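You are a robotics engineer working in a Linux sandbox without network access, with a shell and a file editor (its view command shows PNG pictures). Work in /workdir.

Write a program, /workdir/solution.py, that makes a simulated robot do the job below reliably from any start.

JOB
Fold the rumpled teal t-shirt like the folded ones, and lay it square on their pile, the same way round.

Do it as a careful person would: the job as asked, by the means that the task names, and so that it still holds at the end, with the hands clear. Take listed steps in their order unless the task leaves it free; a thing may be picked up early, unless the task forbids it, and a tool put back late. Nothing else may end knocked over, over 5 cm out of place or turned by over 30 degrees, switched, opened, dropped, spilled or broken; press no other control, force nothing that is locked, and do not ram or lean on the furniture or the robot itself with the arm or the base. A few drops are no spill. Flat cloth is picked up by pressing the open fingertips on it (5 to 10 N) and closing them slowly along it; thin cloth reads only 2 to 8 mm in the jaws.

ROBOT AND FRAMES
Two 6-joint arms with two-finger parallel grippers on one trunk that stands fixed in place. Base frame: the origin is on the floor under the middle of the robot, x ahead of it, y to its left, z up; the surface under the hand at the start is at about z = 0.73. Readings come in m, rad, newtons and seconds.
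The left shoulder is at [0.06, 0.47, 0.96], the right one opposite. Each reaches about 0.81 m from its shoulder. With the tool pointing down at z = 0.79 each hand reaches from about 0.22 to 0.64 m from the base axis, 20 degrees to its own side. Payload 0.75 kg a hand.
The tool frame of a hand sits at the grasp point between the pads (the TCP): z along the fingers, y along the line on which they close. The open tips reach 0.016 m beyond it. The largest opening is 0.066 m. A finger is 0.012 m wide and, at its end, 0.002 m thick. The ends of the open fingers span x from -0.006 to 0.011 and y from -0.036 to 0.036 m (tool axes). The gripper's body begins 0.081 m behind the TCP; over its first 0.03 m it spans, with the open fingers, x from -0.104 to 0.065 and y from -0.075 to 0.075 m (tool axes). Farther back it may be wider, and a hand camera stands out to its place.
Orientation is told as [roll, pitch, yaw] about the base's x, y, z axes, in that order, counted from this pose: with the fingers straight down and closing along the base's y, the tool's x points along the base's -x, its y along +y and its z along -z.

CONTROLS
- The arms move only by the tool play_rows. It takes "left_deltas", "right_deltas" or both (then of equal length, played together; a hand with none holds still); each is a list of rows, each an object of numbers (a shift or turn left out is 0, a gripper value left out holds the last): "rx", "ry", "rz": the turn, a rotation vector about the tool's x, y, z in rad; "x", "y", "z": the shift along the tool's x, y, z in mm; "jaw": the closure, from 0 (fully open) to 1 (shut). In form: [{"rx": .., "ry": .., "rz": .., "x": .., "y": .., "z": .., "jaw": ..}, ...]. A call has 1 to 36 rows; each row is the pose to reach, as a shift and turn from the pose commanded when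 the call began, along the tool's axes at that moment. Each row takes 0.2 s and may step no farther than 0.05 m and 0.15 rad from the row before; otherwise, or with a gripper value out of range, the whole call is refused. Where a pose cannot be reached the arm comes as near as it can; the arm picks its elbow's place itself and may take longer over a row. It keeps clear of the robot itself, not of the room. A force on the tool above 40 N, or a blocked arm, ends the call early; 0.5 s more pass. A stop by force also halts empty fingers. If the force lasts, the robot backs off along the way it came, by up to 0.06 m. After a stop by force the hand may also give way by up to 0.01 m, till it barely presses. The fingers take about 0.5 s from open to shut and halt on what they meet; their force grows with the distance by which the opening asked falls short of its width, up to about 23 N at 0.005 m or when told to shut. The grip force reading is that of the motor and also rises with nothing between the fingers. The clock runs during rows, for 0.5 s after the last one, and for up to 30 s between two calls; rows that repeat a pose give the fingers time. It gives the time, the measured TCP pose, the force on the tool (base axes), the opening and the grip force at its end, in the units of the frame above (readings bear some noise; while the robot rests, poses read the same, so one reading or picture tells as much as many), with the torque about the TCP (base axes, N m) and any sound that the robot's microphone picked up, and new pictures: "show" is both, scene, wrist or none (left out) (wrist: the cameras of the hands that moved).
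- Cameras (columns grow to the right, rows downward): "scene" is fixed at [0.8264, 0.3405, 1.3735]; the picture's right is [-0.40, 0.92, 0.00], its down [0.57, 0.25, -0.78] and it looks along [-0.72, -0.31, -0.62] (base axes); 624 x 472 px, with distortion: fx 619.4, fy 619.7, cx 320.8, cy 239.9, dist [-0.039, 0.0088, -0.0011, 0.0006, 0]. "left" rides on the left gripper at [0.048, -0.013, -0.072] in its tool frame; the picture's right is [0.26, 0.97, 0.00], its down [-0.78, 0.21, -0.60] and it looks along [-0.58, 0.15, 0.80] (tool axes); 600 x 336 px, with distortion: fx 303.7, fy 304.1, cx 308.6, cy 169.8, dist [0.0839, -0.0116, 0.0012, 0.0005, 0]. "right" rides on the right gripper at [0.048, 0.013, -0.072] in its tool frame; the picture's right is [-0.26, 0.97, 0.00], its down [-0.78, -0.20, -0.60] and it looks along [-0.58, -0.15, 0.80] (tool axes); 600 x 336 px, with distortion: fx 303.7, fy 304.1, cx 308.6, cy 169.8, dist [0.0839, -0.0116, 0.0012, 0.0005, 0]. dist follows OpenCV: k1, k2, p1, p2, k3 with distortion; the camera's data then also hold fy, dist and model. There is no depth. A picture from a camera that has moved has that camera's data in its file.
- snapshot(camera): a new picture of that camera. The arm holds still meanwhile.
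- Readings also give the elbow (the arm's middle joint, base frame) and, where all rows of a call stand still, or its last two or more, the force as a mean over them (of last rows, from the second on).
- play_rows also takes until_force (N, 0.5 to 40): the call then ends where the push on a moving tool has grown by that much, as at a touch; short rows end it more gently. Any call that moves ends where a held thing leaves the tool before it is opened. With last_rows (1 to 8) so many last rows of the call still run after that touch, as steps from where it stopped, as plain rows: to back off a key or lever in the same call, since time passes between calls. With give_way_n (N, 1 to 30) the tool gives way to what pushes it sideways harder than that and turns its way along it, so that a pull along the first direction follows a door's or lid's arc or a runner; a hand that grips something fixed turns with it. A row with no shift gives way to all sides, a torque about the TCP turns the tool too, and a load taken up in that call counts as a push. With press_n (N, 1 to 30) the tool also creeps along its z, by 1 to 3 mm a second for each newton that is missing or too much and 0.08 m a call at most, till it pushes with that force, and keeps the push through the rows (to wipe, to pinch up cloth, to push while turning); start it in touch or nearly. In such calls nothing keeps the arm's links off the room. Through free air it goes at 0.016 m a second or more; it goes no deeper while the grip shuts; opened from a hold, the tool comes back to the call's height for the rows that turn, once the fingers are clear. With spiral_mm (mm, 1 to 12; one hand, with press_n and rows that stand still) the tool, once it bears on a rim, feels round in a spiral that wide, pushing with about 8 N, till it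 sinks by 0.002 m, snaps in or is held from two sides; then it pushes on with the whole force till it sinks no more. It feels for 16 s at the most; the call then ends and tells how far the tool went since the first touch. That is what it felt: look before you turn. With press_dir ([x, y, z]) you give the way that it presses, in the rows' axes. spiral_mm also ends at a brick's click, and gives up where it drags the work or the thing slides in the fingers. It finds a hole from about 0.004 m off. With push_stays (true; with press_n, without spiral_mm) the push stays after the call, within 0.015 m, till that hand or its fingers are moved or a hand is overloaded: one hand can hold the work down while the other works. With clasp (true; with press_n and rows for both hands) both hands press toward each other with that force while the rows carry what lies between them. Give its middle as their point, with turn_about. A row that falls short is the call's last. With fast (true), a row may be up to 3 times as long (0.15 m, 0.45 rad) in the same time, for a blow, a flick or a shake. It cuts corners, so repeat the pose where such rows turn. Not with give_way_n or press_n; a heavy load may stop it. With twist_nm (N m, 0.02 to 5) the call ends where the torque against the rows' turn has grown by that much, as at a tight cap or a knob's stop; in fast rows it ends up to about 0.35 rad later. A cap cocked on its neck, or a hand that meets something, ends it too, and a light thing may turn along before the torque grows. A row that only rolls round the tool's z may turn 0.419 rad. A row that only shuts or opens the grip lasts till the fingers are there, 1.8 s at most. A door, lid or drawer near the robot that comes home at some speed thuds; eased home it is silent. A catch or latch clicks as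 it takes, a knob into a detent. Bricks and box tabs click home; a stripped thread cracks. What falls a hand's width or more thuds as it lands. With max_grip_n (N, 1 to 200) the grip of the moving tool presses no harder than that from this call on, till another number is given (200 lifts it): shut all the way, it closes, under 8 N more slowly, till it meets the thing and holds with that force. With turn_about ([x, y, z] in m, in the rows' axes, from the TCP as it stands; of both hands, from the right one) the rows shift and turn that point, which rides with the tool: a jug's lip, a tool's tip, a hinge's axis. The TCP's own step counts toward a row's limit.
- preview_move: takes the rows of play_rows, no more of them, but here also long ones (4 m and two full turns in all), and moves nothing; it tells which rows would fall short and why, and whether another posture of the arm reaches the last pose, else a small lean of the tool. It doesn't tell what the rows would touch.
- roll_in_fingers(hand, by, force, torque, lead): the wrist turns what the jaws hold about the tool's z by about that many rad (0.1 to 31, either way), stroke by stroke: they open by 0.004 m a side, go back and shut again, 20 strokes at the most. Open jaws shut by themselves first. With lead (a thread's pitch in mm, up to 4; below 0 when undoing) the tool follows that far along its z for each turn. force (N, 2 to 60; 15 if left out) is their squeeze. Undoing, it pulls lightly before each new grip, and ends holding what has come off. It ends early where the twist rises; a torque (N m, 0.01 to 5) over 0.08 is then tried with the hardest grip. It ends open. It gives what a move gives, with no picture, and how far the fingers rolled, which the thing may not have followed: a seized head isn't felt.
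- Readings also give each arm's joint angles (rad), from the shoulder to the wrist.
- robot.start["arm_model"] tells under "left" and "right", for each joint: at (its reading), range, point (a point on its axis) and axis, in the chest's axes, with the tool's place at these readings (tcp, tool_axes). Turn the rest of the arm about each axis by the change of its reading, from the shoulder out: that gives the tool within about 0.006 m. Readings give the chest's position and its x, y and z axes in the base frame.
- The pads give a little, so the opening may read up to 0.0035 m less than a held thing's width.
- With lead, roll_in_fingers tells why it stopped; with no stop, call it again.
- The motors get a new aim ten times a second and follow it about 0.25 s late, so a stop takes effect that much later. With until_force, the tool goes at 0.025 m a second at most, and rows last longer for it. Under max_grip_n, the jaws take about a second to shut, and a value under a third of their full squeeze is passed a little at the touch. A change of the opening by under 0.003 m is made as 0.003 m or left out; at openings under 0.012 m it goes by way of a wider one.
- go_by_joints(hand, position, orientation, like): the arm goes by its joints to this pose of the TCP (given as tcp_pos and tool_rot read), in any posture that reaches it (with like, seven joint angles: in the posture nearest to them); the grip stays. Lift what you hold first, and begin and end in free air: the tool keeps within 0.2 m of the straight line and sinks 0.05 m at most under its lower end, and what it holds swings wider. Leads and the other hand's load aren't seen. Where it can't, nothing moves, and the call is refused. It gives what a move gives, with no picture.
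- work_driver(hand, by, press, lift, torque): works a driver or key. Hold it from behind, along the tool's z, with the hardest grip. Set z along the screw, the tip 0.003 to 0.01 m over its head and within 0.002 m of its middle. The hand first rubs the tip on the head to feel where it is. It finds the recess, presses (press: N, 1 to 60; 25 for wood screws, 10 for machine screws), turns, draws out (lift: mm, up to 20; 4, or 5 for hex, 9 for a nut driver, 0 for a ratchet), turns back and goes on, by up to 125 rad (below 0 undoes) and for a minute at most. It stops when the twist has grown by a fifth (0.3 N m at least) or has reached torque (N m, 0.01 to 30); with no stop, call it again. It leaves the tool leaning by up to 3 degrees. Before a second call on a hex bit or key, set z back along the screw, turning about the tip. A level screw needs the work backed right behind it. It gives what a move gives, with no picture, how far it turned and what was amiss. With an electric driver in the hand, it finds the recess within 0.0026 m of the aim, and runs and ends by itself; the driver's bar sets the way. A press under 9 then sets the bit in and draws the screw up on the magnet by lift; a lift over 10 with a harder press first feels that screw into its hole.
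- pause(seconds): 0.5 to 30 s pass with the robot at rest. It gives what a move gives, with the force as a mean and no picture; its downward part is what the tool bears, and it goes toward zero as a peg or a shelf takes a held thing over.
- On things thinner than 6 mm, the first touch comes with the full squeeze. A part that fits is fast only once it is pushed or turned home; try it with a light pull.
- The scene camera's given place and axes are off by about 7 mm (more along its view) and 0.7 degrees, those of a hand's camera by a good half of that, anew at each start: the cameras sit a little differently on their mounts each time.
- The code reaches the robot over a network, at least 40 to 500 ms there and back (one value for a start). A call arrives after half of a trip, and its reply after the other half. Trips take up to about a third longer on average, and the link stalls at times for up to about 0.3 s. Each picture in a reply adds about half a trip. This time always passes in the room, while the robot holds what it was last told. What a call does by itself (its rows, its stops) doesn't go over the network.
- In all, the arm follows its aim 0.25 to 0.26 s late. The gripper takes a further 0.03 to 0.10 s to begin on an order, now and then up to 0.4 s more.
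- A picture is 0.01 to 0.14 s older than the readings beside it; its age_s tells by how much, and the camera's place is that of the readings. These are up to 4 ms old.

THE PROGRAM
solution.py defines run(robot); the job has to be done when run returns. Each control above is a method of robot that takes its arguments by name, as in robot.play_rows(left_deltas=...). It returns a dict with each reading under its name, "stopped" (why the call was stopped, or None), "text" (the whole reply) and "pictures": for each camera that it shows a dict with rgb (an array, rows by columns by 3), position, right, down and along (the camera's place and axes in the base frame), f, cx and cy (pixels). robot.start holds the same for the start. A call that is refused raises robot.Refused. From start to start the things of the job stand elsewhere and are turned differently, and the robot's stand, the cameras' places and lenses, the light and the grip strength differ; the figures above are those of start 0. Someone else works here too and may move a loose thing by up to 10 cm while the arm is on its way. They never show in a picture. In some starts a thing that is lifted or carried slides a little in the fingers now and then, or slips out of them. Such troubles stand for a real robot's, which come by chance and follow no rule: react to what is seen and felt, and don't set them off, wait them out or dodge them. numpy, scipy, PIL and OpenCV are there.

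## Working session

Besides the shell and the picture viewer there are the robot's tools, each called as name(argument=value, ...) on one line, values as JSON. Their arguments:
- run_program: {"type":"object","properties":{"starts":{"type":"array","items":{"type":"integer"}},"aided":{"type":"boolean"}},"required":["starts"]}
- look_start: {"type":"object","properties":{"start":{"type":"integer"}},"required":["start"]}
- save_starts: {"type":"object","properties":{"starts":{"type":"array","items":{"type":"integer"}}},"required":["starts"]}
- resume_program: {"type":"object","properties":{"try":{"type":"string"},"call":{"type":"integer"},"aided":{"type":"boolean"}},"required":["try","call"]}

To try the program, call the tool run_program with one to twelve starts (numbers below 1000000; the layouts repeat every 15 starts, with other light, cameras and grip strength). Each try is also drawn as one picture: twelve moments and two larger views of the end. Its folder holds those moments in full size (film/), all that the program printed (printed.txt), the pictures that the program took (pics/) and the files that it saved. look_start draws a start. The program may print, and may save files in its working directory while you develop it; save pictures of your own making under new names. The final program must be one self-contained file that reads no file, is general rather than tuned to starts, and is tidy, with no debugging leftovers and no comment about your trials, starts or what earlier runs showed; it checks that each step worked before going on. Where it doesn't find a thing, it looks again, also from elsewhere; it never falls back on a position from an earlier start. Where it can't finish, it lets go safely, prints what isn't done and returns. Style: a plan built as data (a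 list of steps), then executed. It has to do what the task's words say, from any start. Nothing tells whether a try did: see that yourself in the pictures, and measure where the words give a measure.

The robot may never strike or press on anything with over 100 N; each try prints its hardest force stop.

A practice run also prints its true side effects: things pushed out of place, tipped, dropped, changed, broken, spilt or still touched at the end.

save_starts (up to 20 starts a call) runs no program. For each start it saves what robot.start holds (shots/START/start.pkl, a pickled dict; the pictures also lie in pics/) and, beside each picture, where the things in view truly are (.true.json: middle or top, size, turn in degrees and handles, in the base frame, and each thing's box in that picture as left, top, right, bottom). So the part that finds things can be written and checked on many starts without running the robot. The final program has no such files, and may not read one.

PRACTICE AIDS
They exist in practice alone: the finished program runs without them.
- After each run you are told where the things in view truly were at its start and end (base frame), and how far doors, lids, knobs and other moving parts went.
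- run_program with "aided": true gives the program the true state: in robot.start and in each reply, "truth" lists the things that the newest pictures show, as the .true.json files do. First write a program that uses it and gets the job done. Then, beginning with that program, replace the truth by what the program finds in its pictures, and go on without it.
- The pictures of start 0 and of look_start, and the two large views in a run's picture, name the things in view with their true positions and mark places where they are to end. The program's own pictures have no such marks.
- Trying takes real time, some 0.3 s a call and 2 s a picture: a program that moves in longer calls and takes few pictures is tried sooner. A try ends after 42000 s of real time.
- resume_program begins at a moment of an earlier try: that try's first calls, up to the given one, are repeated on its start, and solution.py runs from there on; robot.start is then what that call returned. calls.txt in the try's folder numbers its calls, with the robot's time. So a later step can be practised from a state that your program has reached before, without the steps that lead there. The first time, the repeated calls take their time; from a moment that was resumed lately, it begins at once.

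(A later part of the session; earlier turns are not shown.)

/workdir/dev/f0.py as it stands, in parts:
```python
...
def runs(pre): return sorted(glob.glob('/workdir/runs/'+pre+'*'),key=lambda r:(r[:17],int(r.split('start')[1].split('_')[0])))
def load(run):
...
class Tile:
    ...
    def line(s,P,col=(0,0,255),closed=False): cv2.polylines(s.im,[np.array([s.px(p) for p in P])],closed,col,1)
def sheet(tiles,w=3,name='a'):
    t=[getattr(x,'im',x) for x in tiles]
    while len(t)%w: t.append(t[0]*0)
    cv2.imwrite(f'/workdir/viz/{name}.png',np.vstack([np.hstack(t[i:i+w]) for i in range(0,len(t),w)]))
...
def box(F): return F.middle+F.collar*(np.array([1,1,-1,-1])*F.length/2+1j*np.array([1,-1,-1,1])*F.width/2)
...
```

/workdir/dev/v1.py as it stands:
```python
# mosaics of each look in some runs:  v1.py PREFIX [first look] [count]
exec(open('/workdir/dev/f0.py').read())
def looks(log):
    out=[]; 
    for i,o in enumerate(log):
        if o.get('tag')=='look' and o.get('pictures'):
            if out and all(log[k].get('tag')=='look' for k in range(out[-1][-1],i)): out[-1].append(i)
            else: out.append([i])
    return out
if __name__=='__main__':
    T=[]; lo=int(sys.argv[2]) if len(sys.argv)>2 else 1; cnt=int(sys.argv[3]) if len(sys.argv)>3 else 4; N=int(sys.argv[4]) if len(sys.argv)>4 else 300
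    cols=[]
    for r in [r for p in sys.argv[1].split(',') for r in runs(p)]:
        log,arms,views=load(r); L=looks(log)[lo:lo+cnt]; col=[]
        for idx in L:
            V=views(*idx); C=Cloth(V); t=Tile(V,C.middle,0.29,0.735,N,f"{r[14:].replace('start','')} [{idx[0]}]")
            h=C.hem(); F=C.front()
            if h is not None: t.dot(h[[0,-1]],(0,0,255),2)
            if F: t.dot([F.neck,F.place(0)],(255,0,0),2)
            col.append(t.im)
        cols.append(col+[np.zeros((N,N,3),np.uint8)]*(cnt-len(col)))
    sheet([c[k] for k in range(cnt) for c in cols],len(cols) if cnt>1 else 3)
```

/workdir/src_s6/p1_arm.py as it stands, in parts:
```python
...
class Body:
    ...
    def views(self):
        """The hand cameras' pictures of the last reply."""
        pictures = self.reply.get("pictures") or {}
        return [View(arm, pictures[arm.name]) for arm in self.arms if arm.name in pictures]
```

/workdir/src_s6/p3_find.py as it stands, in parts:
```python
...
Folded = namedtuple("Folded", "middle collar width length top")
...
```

run_program(starts=[121,122,124,127,132,133], aided=false)

```text
start 121: the program ran to its end; ended at 891 s after 227 calls; force stops 1, the hardest at 54 N; side effects: none; picture: runs/036_start121/film.png
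truly, at the start (base frame, m): small teal t-shirt middle [0.434, 0.141, 0.762], its own corners (two of the hem, then the upper outer ends) [[0.355, 0.149, 0.731], [0.428, 0.145, 0.731], [0.468, 0.035, 0.731], [0.392, 0.225, 0.731]], the middle of its top edge [0.514, 0.105, 0.735], 21% lying open; folded orange t-shirt middle [0.421, -0.362, 0.769], turned -91.0 degrees; folded yellow t-shirt middle [0.431, -0.36, 0.748], turned -94.0 degrees; linen board middle [0.426, -0.357, 0.734], turned -92.0 degrees
truly, at the end (base frame, m): small teal t-shirt middle [0.451, 0.155, 0.745], its own corners (two of the hem, then the upper outer ends) [[0.374, -0.054, 0.732], [0.42, 0.055, 0.752], [0.63, 0.324, 0.741], [0.278, 0.057, 0.731]], the middle of its top edge [0.464, 0.217, 0.732], 39% lying open
truly, parts that move: coffee mill drawer slides from 0 (shut) to 70 (open) mm: -0 at the start, -0 to -0 on the way, -0 at the end
shake_out lay_flat halve draw_pile stack tuck setback: a p tuck tuck fetch fetch shake_out string_out shake_out string_out TIME None

start 122: the program ran to its end; ended at 1955 s after 519 calls; force stops 20, the hardest at 76 N; side effects: kid pile was pushed out of place; pile board was pushed out of place; kid pile was pushed out of place; picture: runs/036_start122/film.png
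truly, at the start (base frame, m): small teal t-shirt middle [0.329, -0.015, 0.762], its own corners (two of the hem, then the upper outer ends) [[0.251, -0.007, 0.731], [0.323, -0.011, 0.731], [0.362, -0.121, 0.731], [0.288, 0.07, 0.731]], the middle of its top edge [0.408, -0.051, 0.735], 21% lying open; folded orange t-shirt middle [0.37, -0.51, 0.769], turned -89.0 degrees; folded yellow t-shirt middle [0.38, -0.506, 0.748], turned -91.0 degrees; linen board middle [0.375, -0.505, 0.734], turned -90.0 degrees
truly, at the end (base frame, m): small teal t-shirt middle [0.452, 0.093, 0.737], its own corners (two of the hem, then the upper outer ends) [[0.624, 0.017, 0.732], [0.318, -0.015, 0.732], [0.279, 0.073, 0.731], [0.649, 0.116, 0.731]], the middle of its top edge [0.469, -0.02, 0.733], 52% lying open
truly, parts that move: pepper mill crank turns from 0 (shut) to 360 (open) degrees: 0 at the start, 0 to 0 on the way, 0 at the end; coffee mill crank turns from 0 (shut) to 360 (open) degrees: -0 at the start, -0 to -0 on the way, -0 at the end; coffee mill drawer slides from 0 (shut) to 70 (open) mm: -0 at the start, -0 to -0 on the way, -0 at the end
shake_out lay_flat halve draw_pile setback: the draw_pile setback: the draw_pile setback: the draw_pile setback: the draw_pile setback: the draw_pile setback: the draw_pile setback: the draw_pile setback: the fetch setback: the fetch setback: the fetch setback: the fetch setback: the fetch setback: the fetch setback: the fetch draw_pile setback: the draw_pile setback: the draw_pile setback: the draw_pile setback: the draw_pile setback: the draw_pile setback: the draw_pile setback: the draw_pile setback: the fetch setback: the fetch setback: the fetch setback: the fetch setback: the fetch setback: the fetch setback: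 the fetch setback: the fetch setback: the fetch setback: the fetch setback: the setback: the Not done: dr None

start 124: the program ran to its end; ended at 1734 s after 497 calls; force stops 3, the hardest at 48 N; side effects: kid tee on the floor; picture: runs/036_start124/film.png
truly, at the start (base frame, m): small teal t-shirt middle [0.448, -0.013, 0.762], its own corners (two of the hem, then the upper outer ends) [[0.386, -0.063, 0.731], [0.441, -0.014, 0.731], [0.546, -0.064, 0.731], [0.359, 0.017, 0.731]], the middle of its top edge [0.529, 0.017, 0.735], 21% lying open
truly, at the end (base frame, m): small teal t-shirt middle [0.566, -0.5, 0.016], its own corners (two of the hem, then the upper outer ends) [[0.478, -0.45, 0.008], [0.62, -0.44, 0.035], [0.697, -0.369, 0.01], [0.386, -0.558, 0.001]], the middle of its top edge [0.542, -0.524, 0.043], 32% lying open; pepper mill middle [0.523, 0.537, 0.96], turned 45.0 degrees; pepper mill crank middle [0.548, 0.562, 1.044], turned to 0.0 degrees (shut 0.0, open 360.0)
truly, parts that move: coffee mill drawer slides from 0 (shut) to 70 (open) mm: -0 at the start, -0 to -0 on the way, -0 at the end; pepper mill crank turns from 0 (shut) to 360 (open) degrees: 0 at the start, 0 to 0 on the way, 0 at the end
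shake_out lay_flat halve draw_pile stack tuck fetch fetch setback: the setback: the setback: the setback: the setback: the setback: the setback: the setback: the setback: the setback: the setback: the setback: the setback: the setback: the setback: the setback: the setback: the setback: the setback: the TIME None

start 127: the program ran to its end; ended at 1197 s after 326 calls; force stops 3, the hardest at 49 N; side effects: none; picture: runs/036_start127/film.png
truly, at the start (base frame, m): small teal t-shirt middle [0.47, -0.016, 0.762], its own corners (two of the hem, then the upper outer ends) [[0.445, -0.091, 0.731], [0.464, -0.021, 0.731], [0.58, -0.005, 0.731], [0.378, -0.039, 0.731]], the middle of its top edge [0.521, 0.054, 0.735], 21% lying open
truly, at the end (base frame, m): small teal t-shirt middle [0.772, -0.362, 0.792], its own corners (two of the hem, then the upper outer ends) [[0.79, -0.25, 0.781], [0.806, -0.296, 0.781], [0.804, -0.383, 0.781], [0.798, -0.352, 0.783]], the middle of its top edge [0.859, -0.283, 0.781], 28% lying open
truly, parts that move: coffee mill drawer slides from 0 (shut) to 70 (open) mm: -0 at the start, -0 to -0 on the way, -0 at the end; pepper mill crank turns from 0 (shut) to 360 (open) degrees: 0 at the start, 0 to 0 on the way, 0 at the end
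shake_out lay_flat lay_flat halve draw_pile stack tuck return_pile setback: the return_pile setback: the return_pile setback: the return_pile return_pile tuck setback: the Done: the sh None

start 132: the program ran to its end; ended at 1557 s after 377 calls; force stops 1, the hardest at 55 N; side effects: kid pile was pushed out of place; picture: runs/036_start132/film.png
truly, at the start (base frame, m): small teal t-shirt middle [0.343, -0.004, 0.762], its own corners (two of the hem, then the upper outer ends) [[0.264, 0.002, 0.731], [0.337, 0.0, 0.731], [0.379, -0.109, 0.731], [0.299, 0.079, 0.731]], the middle of its top edge [0.423, -0.038, 0.735], 20% lying open; folded orange t-shirt middle [0.378, -0.515, 0.769], turned -90.0 degrees; folded yellow t-shirt middle [0.388, -0.512, 0.748], turned -93.0 degrees; linen board middle [0.383, -0.51, 0.734], turned -92.0 degrees
truly, at the end (base frame, m): small teal t-shirt middle [0.338, 0.037, 0.748], its own corners (two of the hem, then the upper outer ends) [[0.436, 0.043, 0.732], [0.447, -0.026, 0.743], [0.403, -0.076, 0.743], [0.398, -0.013, 0.736]], the middle of its top edge [0.354, 0.092, 0.751], 26% lying open
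truly, parts that move: coffee mill drawer slides from 0 (shut) to 70 (open) mm: -0 at the start, -0 to -0 on the way, -0 at the end
shake_out lay_flat halve draw_pile stack tuck tuck fetch fetch setback: the fetch setback: the fetch setback: the fetch setback: the fetch setback: the fetch setback: the fetch setback: the fetch setback: the fetch setback: the fetch setback: the fetch setback: the fetch setback: the fetch setback: the fetch setback: the fetch setback: the fetch setback: the fetch setback: the fetch setback: the fetch setback: the fetch setback: the fetch setback: the fetch setback: the TIME None

start 133: the program ran to its end; ended at 906 s after 229 calls; force stops 0; side effects: none; picture: runs/036_start133/film.png
truly, at the start (base frame, m): small teal t-shirt middle [0.343, 0.196, 0.762], its own corners (two of the hem, then the upper outer ends) [[0.263, 0.198, 0.731], [0.336, 0.2, 0.731], [0.384, 0.094, 0.731], [0.294, 0.277, 0.731]], the middle of its top edge [0.425, 0.167, 0.735], 21% lying open; folded orange t-shirt middle [0.379, -0.308, 0.769], turned -90.0 degrees; folded yellow t-shirt middle [0.389, -0.305, 0.748], turned -93.0 degrees; linen board middle [0.384, -0.304, 0.734], turned -91.0 degrees
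truly, at the end (base frame, m): small teal t-shirt middle [0.411, 0.207, 0.751], its own corners (two of the hem, then the upper outer ends) [[0.426, 0.27, 0.748], [0.584, 0.346, 0.757], [0.339, 0.162, 0.788], [0.352, 0.203, 0.731]], the middle of its top edge [0.352, 0.067, 0.735], 36% lying open; folded orange t-shirt middle [0.394, -0.307, 0.769], turned -85.0 degrees
truly, parts that move: coffee mill drawer slides from 0 (shut) to 70 (open) mm: -0 at the start, -0 to -0 on the way, -0 at the end; pepper mill crank turns from 0 (shut) to 360 (open) degrees: 0 at the start, 0 to 0 on the way, 0 at the end
shake_out lay_flat halve draw_pile stack tuck fetch fetch shake_out string_out shake_out lay_flat lay_flat setback: a p lay_flat string_out TIME None
```

```bash
cd /workdir; for s in 121 133 132; do echo == $s; cut -c1-200 runs/036_start$s/notes.txt | head -70; done
```

```text
== 121
    pile (0.419-0.361j) -1 
  [21] 7min A 0.028
shake_out
    cost 0.7+0.1 [0.43+0.14j 0.29+0.02j] [114.  90.]
    grip [0.0042, 0.004]
    span 0.44
    held [0.0034, 0.0038]
  [32] 21min A 0.092 hem
lay_flat
    cost 1.0+0.1 [0.52+0.04j 0.29+0.j  ] [82. 90.]
    grip [0.0019, 0.0021]
    held [0.0019, 0.0019]
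  [41] 33min A 0.140 hem flat L 0.438 hw 0.168 0.153 bow 0.001 emb 0.006 over -0.002
halve
    cost 0.9+4.3 [0.47+0.01j 0.43+0.24j] [89. 18.]
    grip [0.0042, 0.0044]
    held [0.0038, 0.0038]
  [50] 43min A 0.078 hem half L 0.243 hw 0.162 0.167 bow 0.003 emb -0.000 over -0.001
draw_pile
    pile (0.419-0.361j) -2 
    [54] slide Dr1 sh0 (-0.1+0.091j) (0.024+0.17j) -> (0.416-0.227j) -23
    pile (0.391-0.244j) -30 
    [62] slide Dl2 sh0 (-0.1+0.091j) (0.028+0.098j) -> (0.435-0.188j) -45
    pile (0.422-0.189j) -39 
  [74] 49min A 0.077 half L 0.241 hw 0.160 0.169 bow 0.003 emb -0.001 over 0.000
stack
    cost 1.5+0.4 [0.36+0.13j 0.35-0.26j] [106. 140.]
    grip [0.0059, 0.0069]
    held [0.0053, 0.0061]
  [84] 68min A 0.047 pkg 0.213x0.259 out 0.013 off (-0.018+0.007j) 1.64
tuck
    cost 0.4+0.0 [0.43-0.13j 0.45-0.11j] [140. 140.]
    grip [0.0, 0.0046]
  setback: a pinch came up empty
    held [0.0, 0.0046]
  [94] 86min A 0.043 pkg 0.216x0.220 out 0.014 off (-0.014-0.01j) 0.11
tuck
    cost 0.4+0.0 [0.44-0.13j 0.45-0.11j] [140. 140.]
    grip [0.0063, 0.0048]
    held [0.0055, 0.0044]
  [104] 98min A 0.042 pkg 0.199x0.227 out 0.004 off (-0.016-0.009j) 0.16
tuck
    cost 3.1+0.0 [0.37-0.22j 0.35-0.23j] [140. 140.]
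    grip [0.0042, 0.0078]
    held [0.004, 0.0076]
  [114] 114min A 0.034 pkg 0.151x0.240 out 0.013 off (-0.021-0.021j) -0.02
fetch
    cost 0.0+3.0 [0.42-0.19j 0.29+0.13j] [112. 112.]
    grip [0.0032]
    held [0.0032]
  [128] 122min A 0.033
fetch
    pile (0.433-0.161j) -31 
    [132] slide Pl2 sh0 (-0.099+0.118j) (-0.02-0.182j) -> (0.388-0.263j) -14
    pile (0.389-0.261j) -8 
    [142] slide Pr1 sh0 (-0.102+0.118j) (0.028-0.127j) -> (0.427-0.363j) -1
    pile (0.419-0.331j) 16 
    [150] slide Dr1 sh0 (-0.1+0.091j) (0.007+0.049j) -> (0.428-0.312j) 6
    pile (0.414-0.311j) 10 
    [158] slide Pr1 sh0 (0.098+0.118j) (0.017-0.076j) -> (0.427-0.358j) -5
    pile (0.407-0.342j) 2 
  [168] 130min A 0.036
shake_out
    cost 0.2+0.1 [0.32+0.02j 0.29+0.06j] [101.  90.]
    grip [0.0042, 0.0048]
    span 0.285
    held [0.0042, 0.0042]
  [179] 136min A 0.058
string_out
    cost 0.2+0.2 [0.45+0.27j 0.65+0.32j] [ 90. 130.]
== 133
    pile (0.38-0.305j) 1 
  [22] 8min A 0.028
shake_out
    cost 0.7+0.2 [0.34+0.2j  0.29+0.06j] [119.  90.]
    grip [0.0065, 0.0044]
    span 0.44
    held [0.0041, 0.0034]
  [33] 30min A 0.092 hem
lay_flat
    cost 1.3+0.1 [0.53+0.07j 0.25+0.04j] [98. 90.]
    grip [0.0028, 0.0025]
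    held [0.0025, 0.0023]
  [42] 39min A 0.143 hem flat L 0.440 hw 0.166 0.155 bow 0.001 emb 0.001 over -0.003
halve
    cost 0.6+3.9 [0.42+0.03j 0.43+0.22j] [90. 26.]
    grip [0.0061, 0.0047]
    held [0.0031, 0.0038]
  [51] 48min A 0.072 hem half L 0.224 hw 0.173 0.158 bow 0.001 emb 0.006 over -0.000
draw_pile
    pile (0.381-0.308j) 6 
    [55] slide Dr1 sh0 (-0.067+0.091j) (0.016+0.118j) -> (0.383-0.207j) -13
    pile (0.365-0.226j) -12 
    [63] slide Dl2 sh0 (-0.1+0.091j) (0.113+0.105j) -> (0.446-0.182j) -45
    pile (0.447-0.174j) -32 
  [75] 55min A 0.072 half L 0.227 hw 0.172 0.160 bow 0.001 emb 0.005 over -0.002
stack
    cost 4.8+5.0 [0.37+0.11j 0.39-0.25j] [115. 148.]
    grip [0.0042, 0.0042]
    held [0.0034, 0.0038]
  [85] 74min A 0.044 pkg 0.234x0.213 out 0.018 off (-0.015+0.005j) 0.03
tuck
    cost 0.5+0.0 [0.46-0.11j 0.47-0.09j] [148. 148.]
    grip [0.0042, 0.0047]
    held [0.004, 0.0041]
  [98] 89min A 0.041 pkg 0.219x0.200 out 0.008 off (-0.029-0.004j) -1.47
fetch
    cost 0.1+3.2 [0.45-0.17j 0.27+0.13j] [121. 121.]
    grip [0.0048]
    held [0.0042]
  [111] 104min A 0.031
fetch
    pile (0.448-0.177j) -30 
    [115] slide Pl2 sh0 (-0.098+0.118j) (-0.032-0.144j) -> (0.411-0.237j) -17
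    pile (0.416-0.253j) -11 
    [125] slide Pr1 sh0 (-0.063+0.117j) (-0.037-0.107j) -> (0.4-0.309j) -2
    pile (0.405-0.311j) 2 
    [133] slide Dr1 sh0 (-0.1+0.091j) (-0.032+0.002j) -> (0.392-0.302j) 1
    pile (0.395-0.302j) 6 
  [143] 114min A 0.031
shake_out
    cost 3.3+0.6 [0.34+0.07j 0.31+0.1j ] [153.  82.]
    grip [0.0042, 0.0036]
    span 0.327
    held [0.0029, 0.003]
  [154] 125min A 0.078
string_out
    cost 0.3+0.2 [0.28+0.02j 0.59+0.36j] [ 90. 138.]
    grip [0.004]
    held [0.0034]
  [163] 129min A 0.053
    cost 0.1+0.2 [0.3 +0.13j 0.59+0.36j] [ 90. 138.]
    grip [0.0026]
    held [0.0024]
  [172] 134min A 0.054
shake_out
    cost 0.5+0.2 [0.45+0.24j 0.31+0.1j ] [41. 82.]
    grip [0.004, 0.0032]
    span 0.388
    held [0.0035, 0.003]
  [183] 143min A 0.090 hem
== 132
    pile (0.375-0.516j) 0 
  [21] 7min A 0.027
shake_out
    cost 0.2+0.1 [0.34-0.01j 0.31-0.06j] [115.  98.]
    grip [0.0048, 0.0046]
    span 0.44
    held [0.0042, 0.004]
  [32] 22min A 0.088 hem
lay_flat
    cost 1.1+0.1 [0.52-0.01j 0.25-0.02j] [85. 90.]
    grip [0.0023, 0.0021]
    held [0.0021, 0.0018]
  [41] 33min A 0.136 hem flat L 0.437 hw 0.156 0.161 bow 0.001 emb 0.000 over -0.000
halve
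    cost 1.0+6.9 [0.43-0.02j 0.45+0.18j] [89.  2.]
    grip [0.0032, 0.0049]
    held [0.003, 0.0039]
  [51] 45min A 0.075 hem half L 0.228 hw 0.158 0.171 bow 0.002 emb -0.005 over -0.001
draw_pile
    pile (0.375-0.514j) -2 
    [55] slide Dr1 sh0 (-0.033+0.091j) (0.069+0.158j) -> (0.421-0.37j) -18
    pile (0.419-0.375j) -17 
    [63] slide Dr1 sh0 (-0.067+0.091j) (-0.042+0.149j) -> (0.416-0.234j) -24
    pile (0.412-0.237j) -26 
    [71] slide Dl2 sh0 (-0.1+0.091j) (0.044+0.072j) -> (0.453-0.207j) -40
    pile (0.45-0.197j) -35 
  [83] 53min A 0.075 half L 0.229 hw 0.164 0.165 bow 0.001 emb 0.002 over -0.001
stack
    cost 1.4+1.3 [0.37+0.09j 0.39-0.27j] [ 92. 145.]
    grip [0.0062, 0.0073]
    held [0.0055, 0.0072]
  [93] 73min A 0.048 pkg 0.241x0.220 out 0.020 off (-0.008+0.007j) 0.05
tuck
    cost 0.5+0.0 [0.47-0.14j 0.48-0.12j] [145. 145.]
    grip [0.0036, 0.0052]
    held [0.0032, 0.0048]
  [105] 94min A 0.041 pkg 0.203x0.221 out 0.006 off (-0.003-0.013j) 0.03
tuck
    cost 3.9+0.0 [0.4 -0.23j 0.39-0.25j] [145. 145.]
    grip [0.0059, 0.0046]
    held [0.0053, 0.0043]
  [116] 111min A 0.034 pkg 0.170x0.221 out 0.005 off (-0.017-0.011j) 0.17
fetch
    cost 0.1+2.1 [0.45-0.2j  0.29+0.13j] [116. 116.]
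    grip [0.0034]
    held [0.0032]
  [128] 124min A 0.036
fetch
    pile (0.43-0.245j) -32 
    [132] slide Pl2 sh0 (-0.098+0.118j) (-0.028-0.127j) -> (0.42-0.253j) -19
    pile (0.416-0.309j) -16 
    [142] slide Pr2 sh0 (-0.002+0.118j) (0.036-0.162j) -> (0.402-0.394j) -26
    pile (0.381-0.422j) -24 
  setback: the pile cannot be made out
  [157] 129min A 0.036
fetch
    pile (0.382-0.422j) -23 
  setback: the pile cannot be made out
  [167] 130min A 0.036
fetch
    pile (0.381-0.422j) -23 
  setback: the pile cannot be made out
  [177] 132min A 0.036
fetch
    pile (0.382-0.422j) -23 
  setback: the pile cannot be made out
  [187] 134min A 0.036
fetch
    pile (0.382-0.423j) -23 
  setback: the pile cannot be made out
```

```bash
cd /workdir; for s in 122 124 127; do echo == $s; cut -c1-200 runs/036_start$s/notes.txt | head -95; done
```

```text
== 122
    pile (0.368-0.507j) 2 
  [21] 7min A 0.027
shake_out
    cost 0.5+0.1 [0.32-0.02j 0.31-0.1j ] [114.  98.]
    grip [0.0062, 0.0045]
    span 0.44
    held [0.0048, 0.0045]
  [32] 22min A 0.092 hem
lay_flat
    cost 1.6+0.2 [0.53-0.05j 0.25-0.02j] [113.  90.]
    grip [0.0022, 0.0022]
    held [0.002, 0.0022]
  [41] 33min A 0.133 hem flat L 0.413 hw 0.165 0.150 bow 0.001 emb 0.007 over -0.002
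halve
    cost 0.9+8.0 [0.43-0.03j 0.43+0.18j] [87. 10.]
    grip [0.0053, 0.0062]
    held [0.0034, 0.0028]
  [51] 45min A 0.075 half L 0.222 hw 0.172 0.158 bow 0.001 emb 0.007 over -0.002
draw_pile
    pile (0.37-0.507j) 2 
    [55] slide Dr2 sh0 (-0.067+0.091j) (-0.069+0.158j) -> (0.302-0.363j) -5
    pile (0.303-0.374j) -3 
    [63] slide Dr2 sh0 (-0.067+0.091j) 0.155j -> (0.292-0.234j) -19
    pile (0.29-0.257j) -1 
  setback: the pile cannot be made out
  [77] 51min A 0.075 half L 0.223 hw 0.165 0.166 bow 0.001 emb -0.000 over -0.002
draw_pile
    pile (0.29-0.257j) -1 
  setback: the pile cannot be made out
  [87] 54min A 0.075 half L 0.223 hw 0.165 0.166 bow 0.001 emb -0.001 over -0.002
draw_pile
    pile (0.281-0.256j) 179 
    [91] slide Dr3 sh1 (-0+0.091j) (-0.171-0.014j) -> (0.396-0.284j) -172
    pile (0.432-0.267j) 2 
    [99] slide Dr1 sh1 (-0.1+0.091j) (-0.075+0.069j) -> (0.362-0.195j) -11
  setback: the hand cannot get at the board
    held [0.0]
  [105] 59min A 0.075 half L 0.223 hw 0.172 0.159 bow 0.001 emb 0.007 over -0.002
draw_pile
    pile (0.433-0.272j) 5 
    [109] slide Dr1 sh2 (-0.033+0.091j) (-0.122+0.062j) -> (0.339-0.187j) 3
    pile (0.39-0.253j) 7 
    [117] slide Pr2 sh3 (0.105+0.117j) (-0.041-0.086j) -> (0.352-0.33j) -11
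    pile (0.328-0.307j) -3 
    [125] slide Dr2 sh3 (-0.033+0.091j) (0.048+0.109j) -> (0.402-0.238j) -28
  setback: the hand cannot get at the board
    held [0.0]
  [131] 69min A 0.075 half L 0.223 hw 0.171 0.160 bow 0.001 emb 0.005 over -0.002
draw_pile
    pile (0.325-0.325j) -3 
    [135] slide Dr1 sh4 (-0.1+0.091j) (-0.032+0.115j) -> (0.332-0.223j) -25
  setback: the hand cannot get at the board
    held [0.0]
  [141] 73min A 0.075 half L 0.222 hw 0.165 0.167 bow 0.001 emb -0.001 over -0.002
draw_pile
    pile (0.326-0.318j) -3 
    [145] slide Dr1 sh5 (0.1+0.091j) (-0.067-0.005j) -> (0.306-0.323j) -9
    pile (0.28-0.319j) -2 
    [155] slide Dr4 sh5 (-0.1+0.091j) (-0.047+0.166j) -> (0.273-0.18j) -24
  setback: the hand cannot get at the board
    held [0.0]
  [161] 79min A 0.075 half L 0.224 hw 0.164 0.167 bow 0.001 emb -0.001 over -0.003
draw_pile
    pile (0.283-0.314j) 2 
    [165] slide Pr1 sh6 (0.102+0.118j) (-0.025-0.11j) -> (0.26-0.382j) -23
    pile (0.285-0.342j) -10 
    [173] slide Dr3 sh6 (-0.1+0.091j) (0.047+0.166j) -> (0.335-0.256j) -50
  setback: the hand cannot get at the board
    held [0.0]
  [179] 85min A 0.075 half L 0.223 hw 0.170 0.160 bow 0.001 emb 0.004 over -0.001
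draw_pile
    pile (0.301-0.344j) -5 
    [185] slide Dr1 sh7 (-0.033+0.091j) (-0.024+0.17j) -> (0.32-0.212j) -30
  setback: the hand cannot get at the board
    held [0.0]
  [191] 89min A 0.075 half L 0.222 hw 0.164 0.167 bow 0.001 emb -0.001 over -0.001
fetch
    pile (0.293-0.361j) -1 
  setback: the pile cannot be made out
  [201] 92min A 0.075 half L 0.223 hw 0.170 0.162 bow 0.001 emb 0.004 over -0.002
fetch
    pile (0.298-0.36j) -4 
    [209] slide Dr1 sh9 (0.1+0.091j) (0.117+0.023j) -> (0.38-0.371j) -33
    pile (0.356-0.377j) -12 
    [217] slide Pr1 sh9 (-0.101+0.118j) (0.02-0.182j) -> (0.347-0.503j) -11
  setback: the hand cannot get at the board
    held [0.0]
  [223] 98min A 0.075 half L 0.223 hw 0.171 0.160 bow 0.001 emb 0.005 over -0.002
fetch
    pile (0.358-0.374j) -12 
    [229] slide Dr1 sh10 (0.1+0.091j) (0.044+0.022j) -> (0.405-0.378j) -34
    pile (0.401-0.374j) -14 
    [237] slide Pr1 sh10 (-0.101+0.118j) (0.02-0.182j) -> (0.388-0.504j) -13
  setback: the hand cannot get at the board
    held [0.0]
== 124
    pile (0.794-0.356j) 46 
  [21] 7min A 0.028
shake_out
    cost 1.4+6.6 [0.45-0.02j 0.31+0.j  ] [161.  90.]
    grip [0.0043, 0.0036]
    span 0.44
    held [0.0032, 0.0032]
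  [32] 21min A 0.095 hem
lay_flat
    cost 1.9+0.3 [0.54+0.02j 0.31+0.j  ] [103.  90.]
    grip [0.0026, 0.002]
    held [0.0024, 0.002]
  [41] 33min A 0.133 hem flat L 0.437 hw 0.160 0.143 bow 0.002 emb 0.004 over -0.001
halve
    cost 4.0+18.6 [0.48-0.01j 0.45+0.22j] [90.  2.]
    grip [0.0068, 0.0037]
    held [0.0019, 0.0037]
  [61] 47min A 0.072 hem half L 0.239 hw 0.168 0.140 bow 0.007 emb 0.010 over -0.003
draw_pile
    pile (0.794-0.356j) 46 
    [67] slide Dr1 sh0 (-0.1+0.091j) (-0.069+0.158j) -> (0.647-0.308j) 34
    pile (0.653-0.332j) 32 
    [75] slide Dr1 sh0 (-0.1+0.091j) (-0.069+0.158j) -> (0.519-0.25j) 21
    pile (0.522-0.268j) 20 
    [83] slide Dr1 sh0 (-0.1+0.091j) (-0.047+0.166j) -> (0.422-0.152j) 5
    pile (0.417-0.183j) 0 
    [91] slide Dl1 sh0 (-0.1+0.091j) (-0.012+0.084j) -> (0.402-0.118j) -9
    pile (0.384-0.136j) -15 
  [113] 60min A 0.072 half L 0.238 hw 0.180 0.130 bow 0.010 emb 0.020 over -0.002
stack
    cost 5.0+0.1 [0.35+0.15j 0.35-0.23j] [ 94. 165.]
    grip [0.0049, 0.0077]
    held [0.0039, 0.0071]
  [124] 82min A 0.048 pkg 0.232x0.230 out 0.013 off (-0.005-0.005j) 0.04
tuck
    cost 2.1+0.0 [0.38-0.08j 0.39-0.06j] [165. 165.]
    grip [0.0044, 0.0041]
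    held [0.0044, 0.0037]
  [137] 104min A 0.035
fetch
    cost 0.0+2.3 [0.38-0.14j 0.63-0.42j] [-50. -50.]
    grip [0.0043]
    held [0.0039]
  [149] 112min A 0.034 pkg 0.173x0.226 out 0.019
fetch
    pile (0.389-0.155j) -9 
    [153] slide Dl1 sh0 (0.033+0.091j) (0.024+0.17j) -> (0.454+0j) -8
    pile (0.463-0.034j) 7 
    [162] slide Pl3 sh0 (-0.105+0.117j) (0.078-0.166j) -> (0.557-0.134j) 15
    pile (0.501-0.077j) 18 
    [171] slide Pr2 sh0 (-0.105+0.117j) (0.078-0.166j) -> (0.622-0.156j) 30
    pile (0.553-0.131j) 30 
    [179] slide Pr2 sh0 (-0.036+0.118j) (0.04-0.179j) -> (0.672-0.237j) 34
    pile (0.636-0.246j) 16 
    [187] slide Pr1 sh0 (-0.098+0.118j) (-0.032-0.144j) -> (0.675-0.324j) 39
    pile (0.671-0.313j) 33 
    [195] slide Pr1 sh0 (-0.105+0.117j) (0.063-0.134j) -> (0.799-0.349j) 47
    pile (0.731-0.344j) 42 
    [203] slide Pr1 sh0 (-0.106+0.116j) (0.041-0.066j) -> (0.801-0.352j) 48
    pile (0.762-0.353j) 48 
    [211] slide Pr1 sh0 (-0.106+0.116j) (0.022-0.037j) -> (0.793-0.354j) 53
    pile (0.782-0.357j) 52 
  [231] 130min A 0.000 part
  setback: the shirt cannot be found
  [245] 132min A 0.000 part
  setback: the shirt cannot be found
  [259] 134min A 0.000 part
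  setback: the shirt cannot be found
  [273] 136min A 0.000 part
  setback: the shirt cannot be found
  [287] 139min A 0.000 part
  setback: the shirt cannot be found
  [301] 141min A 0.000 part
  setback: the shirt cannot be found
  [315] 144min A 0.000 part
  setback: the shirt cannot be found
  [329] 147min A 0.000 part
  setback: the shirt cannot be found
  [343] 149min A 0.000 part
  setback: the shirt cannot be found
  [357] 152min A 0.000 part
  setback: the shirt cannot be found
  [371] 154min A 0.000 part
  setback: the shirt cannot be found
  [385] 157min A 0.000 part
  setback: the shirt cannot be found
  [399] 159min A 0.000 part
  setback: the shirt cannot be found
  [413] 162min A 0.000 part
  setback: the shirt cannot be found
  [427] 165min A 0.000 part
  setback: the shirt cannot be found
  [441] 167min A 0.000 part
  setback: the shirt cannot be found
  [455] 170min A 0.000 part
== 127
    pile (0.776-0.38j) 47 
  [21] 6min A 0.027
shake_out
    cost 6.4+7.4 [0.47-0.02j 0.31+0.j  ] [13. 90.]
    grip [0.0051, 0.0034]
    span 0.44
    held [0.0048, 0.0031]
  [32] 21min A 0.095 hem
lay_flat
    cost 1.6+0.3 [0.55-0.01j 0.31+0.j  ] [103.  90.]
    grip [0.0024, 0.0024]
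    held [0.002, 0.002]
  [41] 32min A 0.135 hem
lay_flat
    cost 2.7+1.6 [0.3 +0.j 0.65+0.j] [92. 90.]
    grip [0.0027, 0.0027]
    held [0.0024, 0.0027]
  [50] 40min A 0.137 hem flat L 0.435 hw 0.161 0.160 bow 0.001 emb 0.005 over -0.002
halve
    cost 0.6+7.1 [0.47-0.j   0.47+0.02j] [90. 18.]
    grip [0.0034, 0.0048]
    held [0.0034, 0.0037]
  [59] 49min A 0.074 hem half L 0.229 hw 0.164 0.165 bow 0.001 emb 0.004 over -0.001
draw_pile
    pile (0.776-0.381j) 48 
    [63] slide Dr2 sh0 0.091j (-0.024+0.17j) -> (0.653-0.269j) 49
    pile (0.651-0.285j) 49 
    [71] slide Dr2 sh0 (0.1+0.091j) (-0.047+0.166j) -> (0.554-0.196j) 74
    pile (0.581-0.196j) 82 
    [79] slide Dr1 sh0 (0.1+0.091j) (-0.069+0.158j) -> (0.457-0.189j) 107
    pile (0.477-0.182j) 110 
    [87] slide Dr6 sh0 (0.1+0.091j) (-0.007+0.049j) -> (0.435-0.189j) 117
    pile (0.449-0.18j) 121 
  [97] 59min A 0.074 half L 0.228 hw 0.157 0.172 bow 0.001 emb -0.004 over -0.001
stack
    cost 0.9+0.4 [0.36+0.08j 0.37-0.24j] [105. 121.]
    grip [0.0058, 0.0058]
    held [0.0048, 0.0054]
  [108] 78min A 0.048 pkg 0.208x0.292 out 0.010 off (-0.003-0.028j) -1.62
tuck
    cost 0.5+0.0 [0.5 -0.16j 0.52-0.15j] [120. 121.]
    grip [0.0048, 0.0065]
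    held [0.0044, 0.0051]
  [118] 90min A 0.040 pkg 0.190x0.219 out 0.004 off (0.004+0.004j) -0.03
return_pile
    pile (0.45-0.181j) 121 
    [122] slide Dr7 sh1 (-0.033+0.091j) (0.154-0.012j) -> (0.399-0.087j) 95
    pile (0.407-0.064j) 109 
    [130] slide Dr24 sh6 (-0.1+0.091j) (0.049+0.045j) -> (0.365-0.047j) 99
    pile (0.378-0.046j) 101 
    [138] slide Pl121 sh11 (0.106+0.116j) (-0.096-0.156j) -> (0.5-0.111j) 93
  setback: the hand cannot get at the board
    held [0.0]
  [145] 102min A 0.039 pkg 0.189x0.215 out 0.006 off (0.007+0.005j) -0.03
return_pile
    pile (0.379-0.048j) 101 
    [149] slide Pr79 sh17 (-0.038+0.117j) (0.033-0.071j) -> (0.407-0.009j) 99
  setback: the hand cannot get at the board
    held [0.0]
  [154] 104min A 0.039 pkg 0.189x0.212 out 0.007 off (0.009+0.007j) -0.03
return_pile
    pile (0.381-0.048j) 101 
    [158] slide Dr24 sh23 (-0.067+0.091j) (-0.102-0.008j) -> (0.365-0.11j) 113
    pile (0.4-0.111j) 112 
    [166] slide Dr61 sh28 (-0.067+0.091j) (0.171-0.014j) -> (0.367+0.009j) 85
    pile (0.39+0.011j) 104 
    [175] slide Pl105 sh33 (0.065+0.118j) (0.02-0.182j) -> (0.489+0.011j) 73
  setback: the hand cannot get at the board
    held [0.0]
  [182] 117min A 0.041 pkg 0.189x0.228 out 0.005 off (0.009+0.007j) -0.04
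return_pile
    pile (0.39+0.011j) 104 
    [186] slide Dl83 sh39 (0.1+0.091j) (-0.171-0.014j) -> (0.415-0.097j) 117
    pile (0.393+0.005j) 104 
    [195] slide Dr36 sh45 (-0.067+0.091j) (-0.171-0.014j) -> (0.356-0.115j) 116
    pile (0.39+0.01j) 104 
    [203] slide Dr81 sh51 (-0.067+0.091j) (0.119-0.009j) -> (0.379+0.096j) 78
    pile (0.409+0.096j) 90 
    [213] slide Pl25 sh56 (0.071+0.117j) (-0.078-0.166j) -> (0.508+0.01j) 76
    pile (0.416+0.093j) 89 
    [222] slide Dl9 sh57 (0.1+0.091j) (-0.171-0.014j) -> (0.409-0.021j) 101
    pile (0.449-0.034j) 111 
    [231] slide Pl7 sh58 (0.032+0.118j) (0.02-0.182j) -> (0.564-0.006j) 87
    pile (0.595-0.026j) 98 
    [241] slide Dr1 sh58 (-0.1+0.091j) (-0.126+0.117j) -> (0.459-0.129j) 88
    pile (0.486-0.137j) 98 
    [249] slide Pr1 sh58 (0.102+0.118j) (-0.04-0.179j) -> (0.578-0.193j) 69
    pile (0.558-0.221j) 67 
    [257] slide Pr2 sh58 (0.031+0.118j) (0.04-0.179j) -> (0.663-0.279j) 37
    pile (0.575-0.238j) 63 
    [265] slide Pr2 sh59 (0.068+0.118j) (-0.018-0.164j) -> (0.635-0.328j) 36
    pile (0.608-0.342j) 40 
    [273] slide Pr1 sh59 (-0.101+0.118j) (0.02-0.182j) -> (0.707-0.404j) 48
    pile (0.646-0.36j) 51 
    [282] slide Pr1 sh59 (-0.106+0.116j) (0.077-0.126j) -> (0.765-0.373j) 44
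```

```bash
cd /workdir; tail -22 runs/036_start127/notes.txt | cut -c1-200; cat dev/v9.py dev/v10.py dev/h1.py | cut -c1-300
```

```text
    [265] slide Pr2 sh59 (0.068+0.118j) (-0.018-0.164j) -> (0.635-0.328j) 36
    pile (0.608-0.342j) 40 
    [273] slide Pr1 sh59 (-0.101+0.118j) (0.02-0.182j) -> (0.707-0.404j) 48
    pile (0.646-0.36j) 51 
    [282] slide Pr1 sh59 (-0.106+0.116j) (0.077-0.126j) -> (0.765-0.373j) 44
    pile (0.744-0.389j) 65 
  [292] 144min A 0.039 pkg 0.194x0.212 out 0.008 off (0.007+0.006j) -0.05
return_pile
    pile (0.745-0.388j) 65 
    [296] slide Dr1 sh59 (-0.1+0.091j) (0.084+0.058j) -> (0.75-0.323j) 36
    pile (0.749-0.333j) 51 
    [304] slide Pr1 sh59 (-0.03+0.117j) (-0.025-0.074j) -> (0.78-0.358j) 45
    pile (0.771-0.358j) 56 
    [312] slide Pr1 sh59 (-0.029+0.117j) (-0.018-0.039j) -> (0.782-0.361j) 46
    pile (0.775-0.363j) 56 
  [322] 153min A 0.039 pkg 0.206x0.194 out 0.008 off (0.001+0.007j) 1.53
tuck
    cost 8289.0+0.0 [0.73-0.33j 0.71-0.32j] [56. 56.]
  setback: the hands cannot do that from here
  [325] 154min A 0.039 pkg 0.192x0.211 out 0.007 off (0.003+0.006j) -0.04
Done: the shirt lies folded on the pile.
None 
# scene pictures (full frame) and look mosaics of several runs: RUN:first-last
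exec(open('/workdir/dev/v1.py').read().split("if __name__")[0])
T=[]; N=int(sys.argv[2]); W=int(sys.argv[3])
for spec in sys.argv[1].split(','):
    r,ks=spec.split(':'); r=runs(r)[0]; log,arms,views=load(r); L={idx[-1]:idx for idx in looks(log)}; a,b=map(int,ks.split('-'))
    for i in range(a,b+1):
        o=log[i]; P=o.get('pictures') or {}
        if 'scene' in P and min(o[h+'_tcp_pos'][2] for h in ('left','right'))<2:
            im=np.ascontiguousarray(P['scene']['rgb'][:,:472,::-1]); im=cv2.resize(im,(N,N),interpolation=cv2.INTER_AREA); cv2.putText(im,f'{r[-3:]} {i}',(5,18),0,0.6,(255,255,255),2); T.append(im)
        if i in L:
            V=views(*L[i]); z=0.8 if len(V)==3 else 0.745; C=Cloth(V,z); T.append(Tile(V,C.middle,0.2,z,N,f'[{i}]').im)
    while len(T)%W: T.append(T[0]*0)
sheet(T,W)
# crops of scene pictures around the teal shirt: RUN:call+call,...  size  columns
exec(open('/workdir/dev/f0.py').read())
T=[]; N=int(sys.argv[2]); W=int(sys.argv[3]); H=int(sys.argv[4]) if len(sys.argv)>4 else 130
for spec in sys.argv[1].split(','):
    r,ks=spec.split(':'); r=runs(r)[0]; log=pickle.load(open(r+'/log.pkl','rb'))
    for i in map(int,ks.split('+')):
        im=log[i]['pictures']['scene']['rgb']; f=im.astype(int); m=(f[...,1]>f[...,0]+40)&(f[...,1]>f[...,2]-10)
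        ys,xs=np.nonzero(m); cy,cx=(int(np.clip(np.median(v),H,n-H)) for v,n in ((ys,472),(xs,624)))
        im=cv2.resize(np.ascontiguousarray(im[cy-H:cy+H,cx-H:cx+H,::-1]),(N,N),interpolation=cv2.INTER_CUBIC); cv2.putText(im,f'{r[-3:]} {i}',(5,18),0,0.6,(255,255,255),2); T.append(im)
sheet(T,W)
# looks on the pile, in the pile's frame: RUN:call,...
exec(open('/workdir/dev/v1.py').read().split("if __name__")[0])
T=[]; N=int(sys.argv[2]); W=int(sys.argv[3])
for spec in sys.argv[1].split(','):
    r,ks=spec.split(':'); r=runs(r)[0]; log,arms,views=load(r); L={idx[-1]:idx for idx in looks(log)}
    for i in map(int,ks.split('+')):
        V=views(*L[i]); tr={x['name']:x for o in log[:i+1] for x in o.get('truth',[])}; o=tr['folded orange t-shirt']
        P=Folded(complex(*o['centre'][:2]),1j*np.exp(1j*np.radians(o['yaw'])),0.189,0.229,0.78)
        t=Tile(V,P.middle,0.17,0.795,N,f'{r[-3:]} [{i}]'); t.line(box(P),(0,0,255),True)
        t.line([complex(*c[:2]) for c in tr['small teal t-shirt']['corners']],(255,255,255),True); T.append(t)
        if len(sys.argv)>4:
            for v in V[-3:]: T.append(cv2.resize(np.ascontiguousarray(v.rgb[:,132:468,::-1]),(N,N),interpolation=cv2.INTER_CUBIC))
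sheet(T,W)
```

```bash
cd /workdir; cat dev/v1.py | head -20 | cut -c1-250; cat > dev/h5.py <<'E'
# looks on the pile, collar up, from the notes' pile pose: RUN:call+call size cols [raw]
exec(open('/workdir/dev/v1.py').read().split("if __name__")[0])
import re
def pile_at(r,i):
    P=None
    for l in open(r+'/notes.txt'):
        m=re.match(r'\s+\[(\d+)\] \d+min',l)
        if m and int(m[1])>=i: break
        m=re.match(r'\s+pile (\S+) (-?\d+)',l)
        if m: P=Folded(complex(m[1]),np.exp(1j*np.radians(int(m[2]))),0.189,0.229,0.78)
    return P
def upright(V,P,z,N,label,half=0.18):
    t=Tile(V,P.middle,half*1.45,z,int(N*1.45),''); t.line(box(P),(0,0,255),True); n=t.n
    M=cv2.getRotationMatrix2D((n/2,n/2),-np.degrees(np.angle(P.collar)),1); M[:,2]-=(n-N)/2
    im=cv2.warpAffine(t.im,M,(N,N)); cv2.putText(im,label,(5,18),0,0.55,(255,255,255),2); return im
if __name__=='__main__':
  T=[]; N=int(sys.argv[2]); W=int(sys.argv[3])
  for spec in sys.argv[1].split(','):
    r,ks=spec.split(':'); r=runs(r)[0]; log,arms,views=load(r); L={idx[-1]:idx for idx in looks(log)}
    for i in map(int,ks.split('+')):
        V=views(*L[i]); T.append(upright(V,pile_at(r,i),0.795,N,f'{r[-3:]} [{i}]'))
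        if len(sys.argv)>4:
            for v in V[-3:]: T.append(cv2.resize(np.ascontiguousarray(v.rgb[:,132:468,::-1]),(N,N),interpolation=cv2.INTER_CUBIC))
  sheet(T,W)
E
python dev/h5.py 036_start121:84+94+104+114,036_start133:85+98,036_start124:124+137,036_start132:93+105+116,036_start127:108+118+322+325 380 4
```

```text
# mosaics of each look in some runs:  v1.py PREFIX [first look] [count]
exec(open('/workdir/dev/f0.py').read())
def looks(log):
    out=[]; 
    for i,o in enumerate(log):
        if o.get('tag')=='look' and o.get('pictures'):
            if out and all(log[k].get('tag')=='look' for k in range(out[-1][-1],i)): out[-1].append(i)
            else: out.append([i])
    return out
if __name__=='__main__':
    T=[]; lo=int(sys.argv[2]) if len(sys.argv)>2 else 1; cnt=int(sys.argv[3]) if len(sys.argv)>3 else 4; N=int(sys.argv[4]) if len(sys.argv)>4 else 300
    cols=[]
    for r in [r for p in sys.argv[1].split(',') for r in runs(p)]:
        log,arms,views=load(r); L=looks(log)[lo:lo+cnt]; col=[]
        for idx in L:
            V=views(*idx); C=Cloth(V); t=Tile(V,C.middle,0.29,0.735,N,f"{r[14:].replace('start','')} [{idx[0]}]")
            h=C.hem(); F=C.front()
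            if h is not None: t.dot(h[[0,-1]],(0,0,255),2)
            if F: t.dot([F.neck,F.place(0)],(255,0,0),2)
            col.append(t.im)Traceback (most recent call last):
  File "/workdir/dev/h5.py", line 21, in <module>
    V=views(*L[i]); T.append(upright(V,pile_at(r,i),0.795,N,f'{r[-3:]} [{i}]'))
             ~^^^
KeyError: 322
```

View /workdir/viz/a.png

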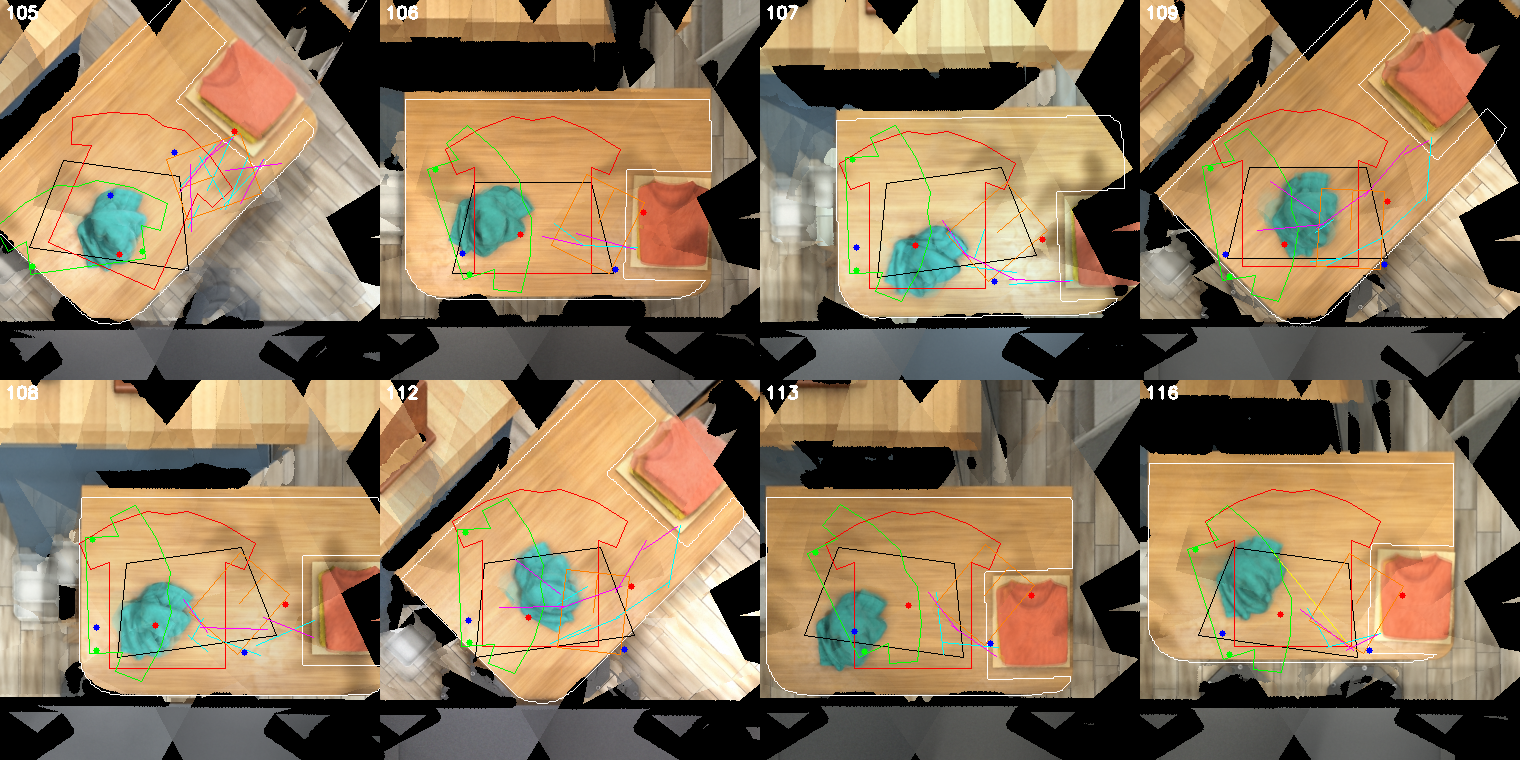

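```bash
cd /workdir; sed -i 's/V=views(\*L\[i\]); T.append(upright/V=views(*L.get(i,range(i-2,i+1)))[-3:]; T.append(upright/' dev/h5.py; python dev/h5.py 036_start121:84+94+104+114,036_start133:85+98,036_start124:124+137,036_start132:93+105+116,036_start127:108+118+322+325 380 4
```

```text
(no output)
```

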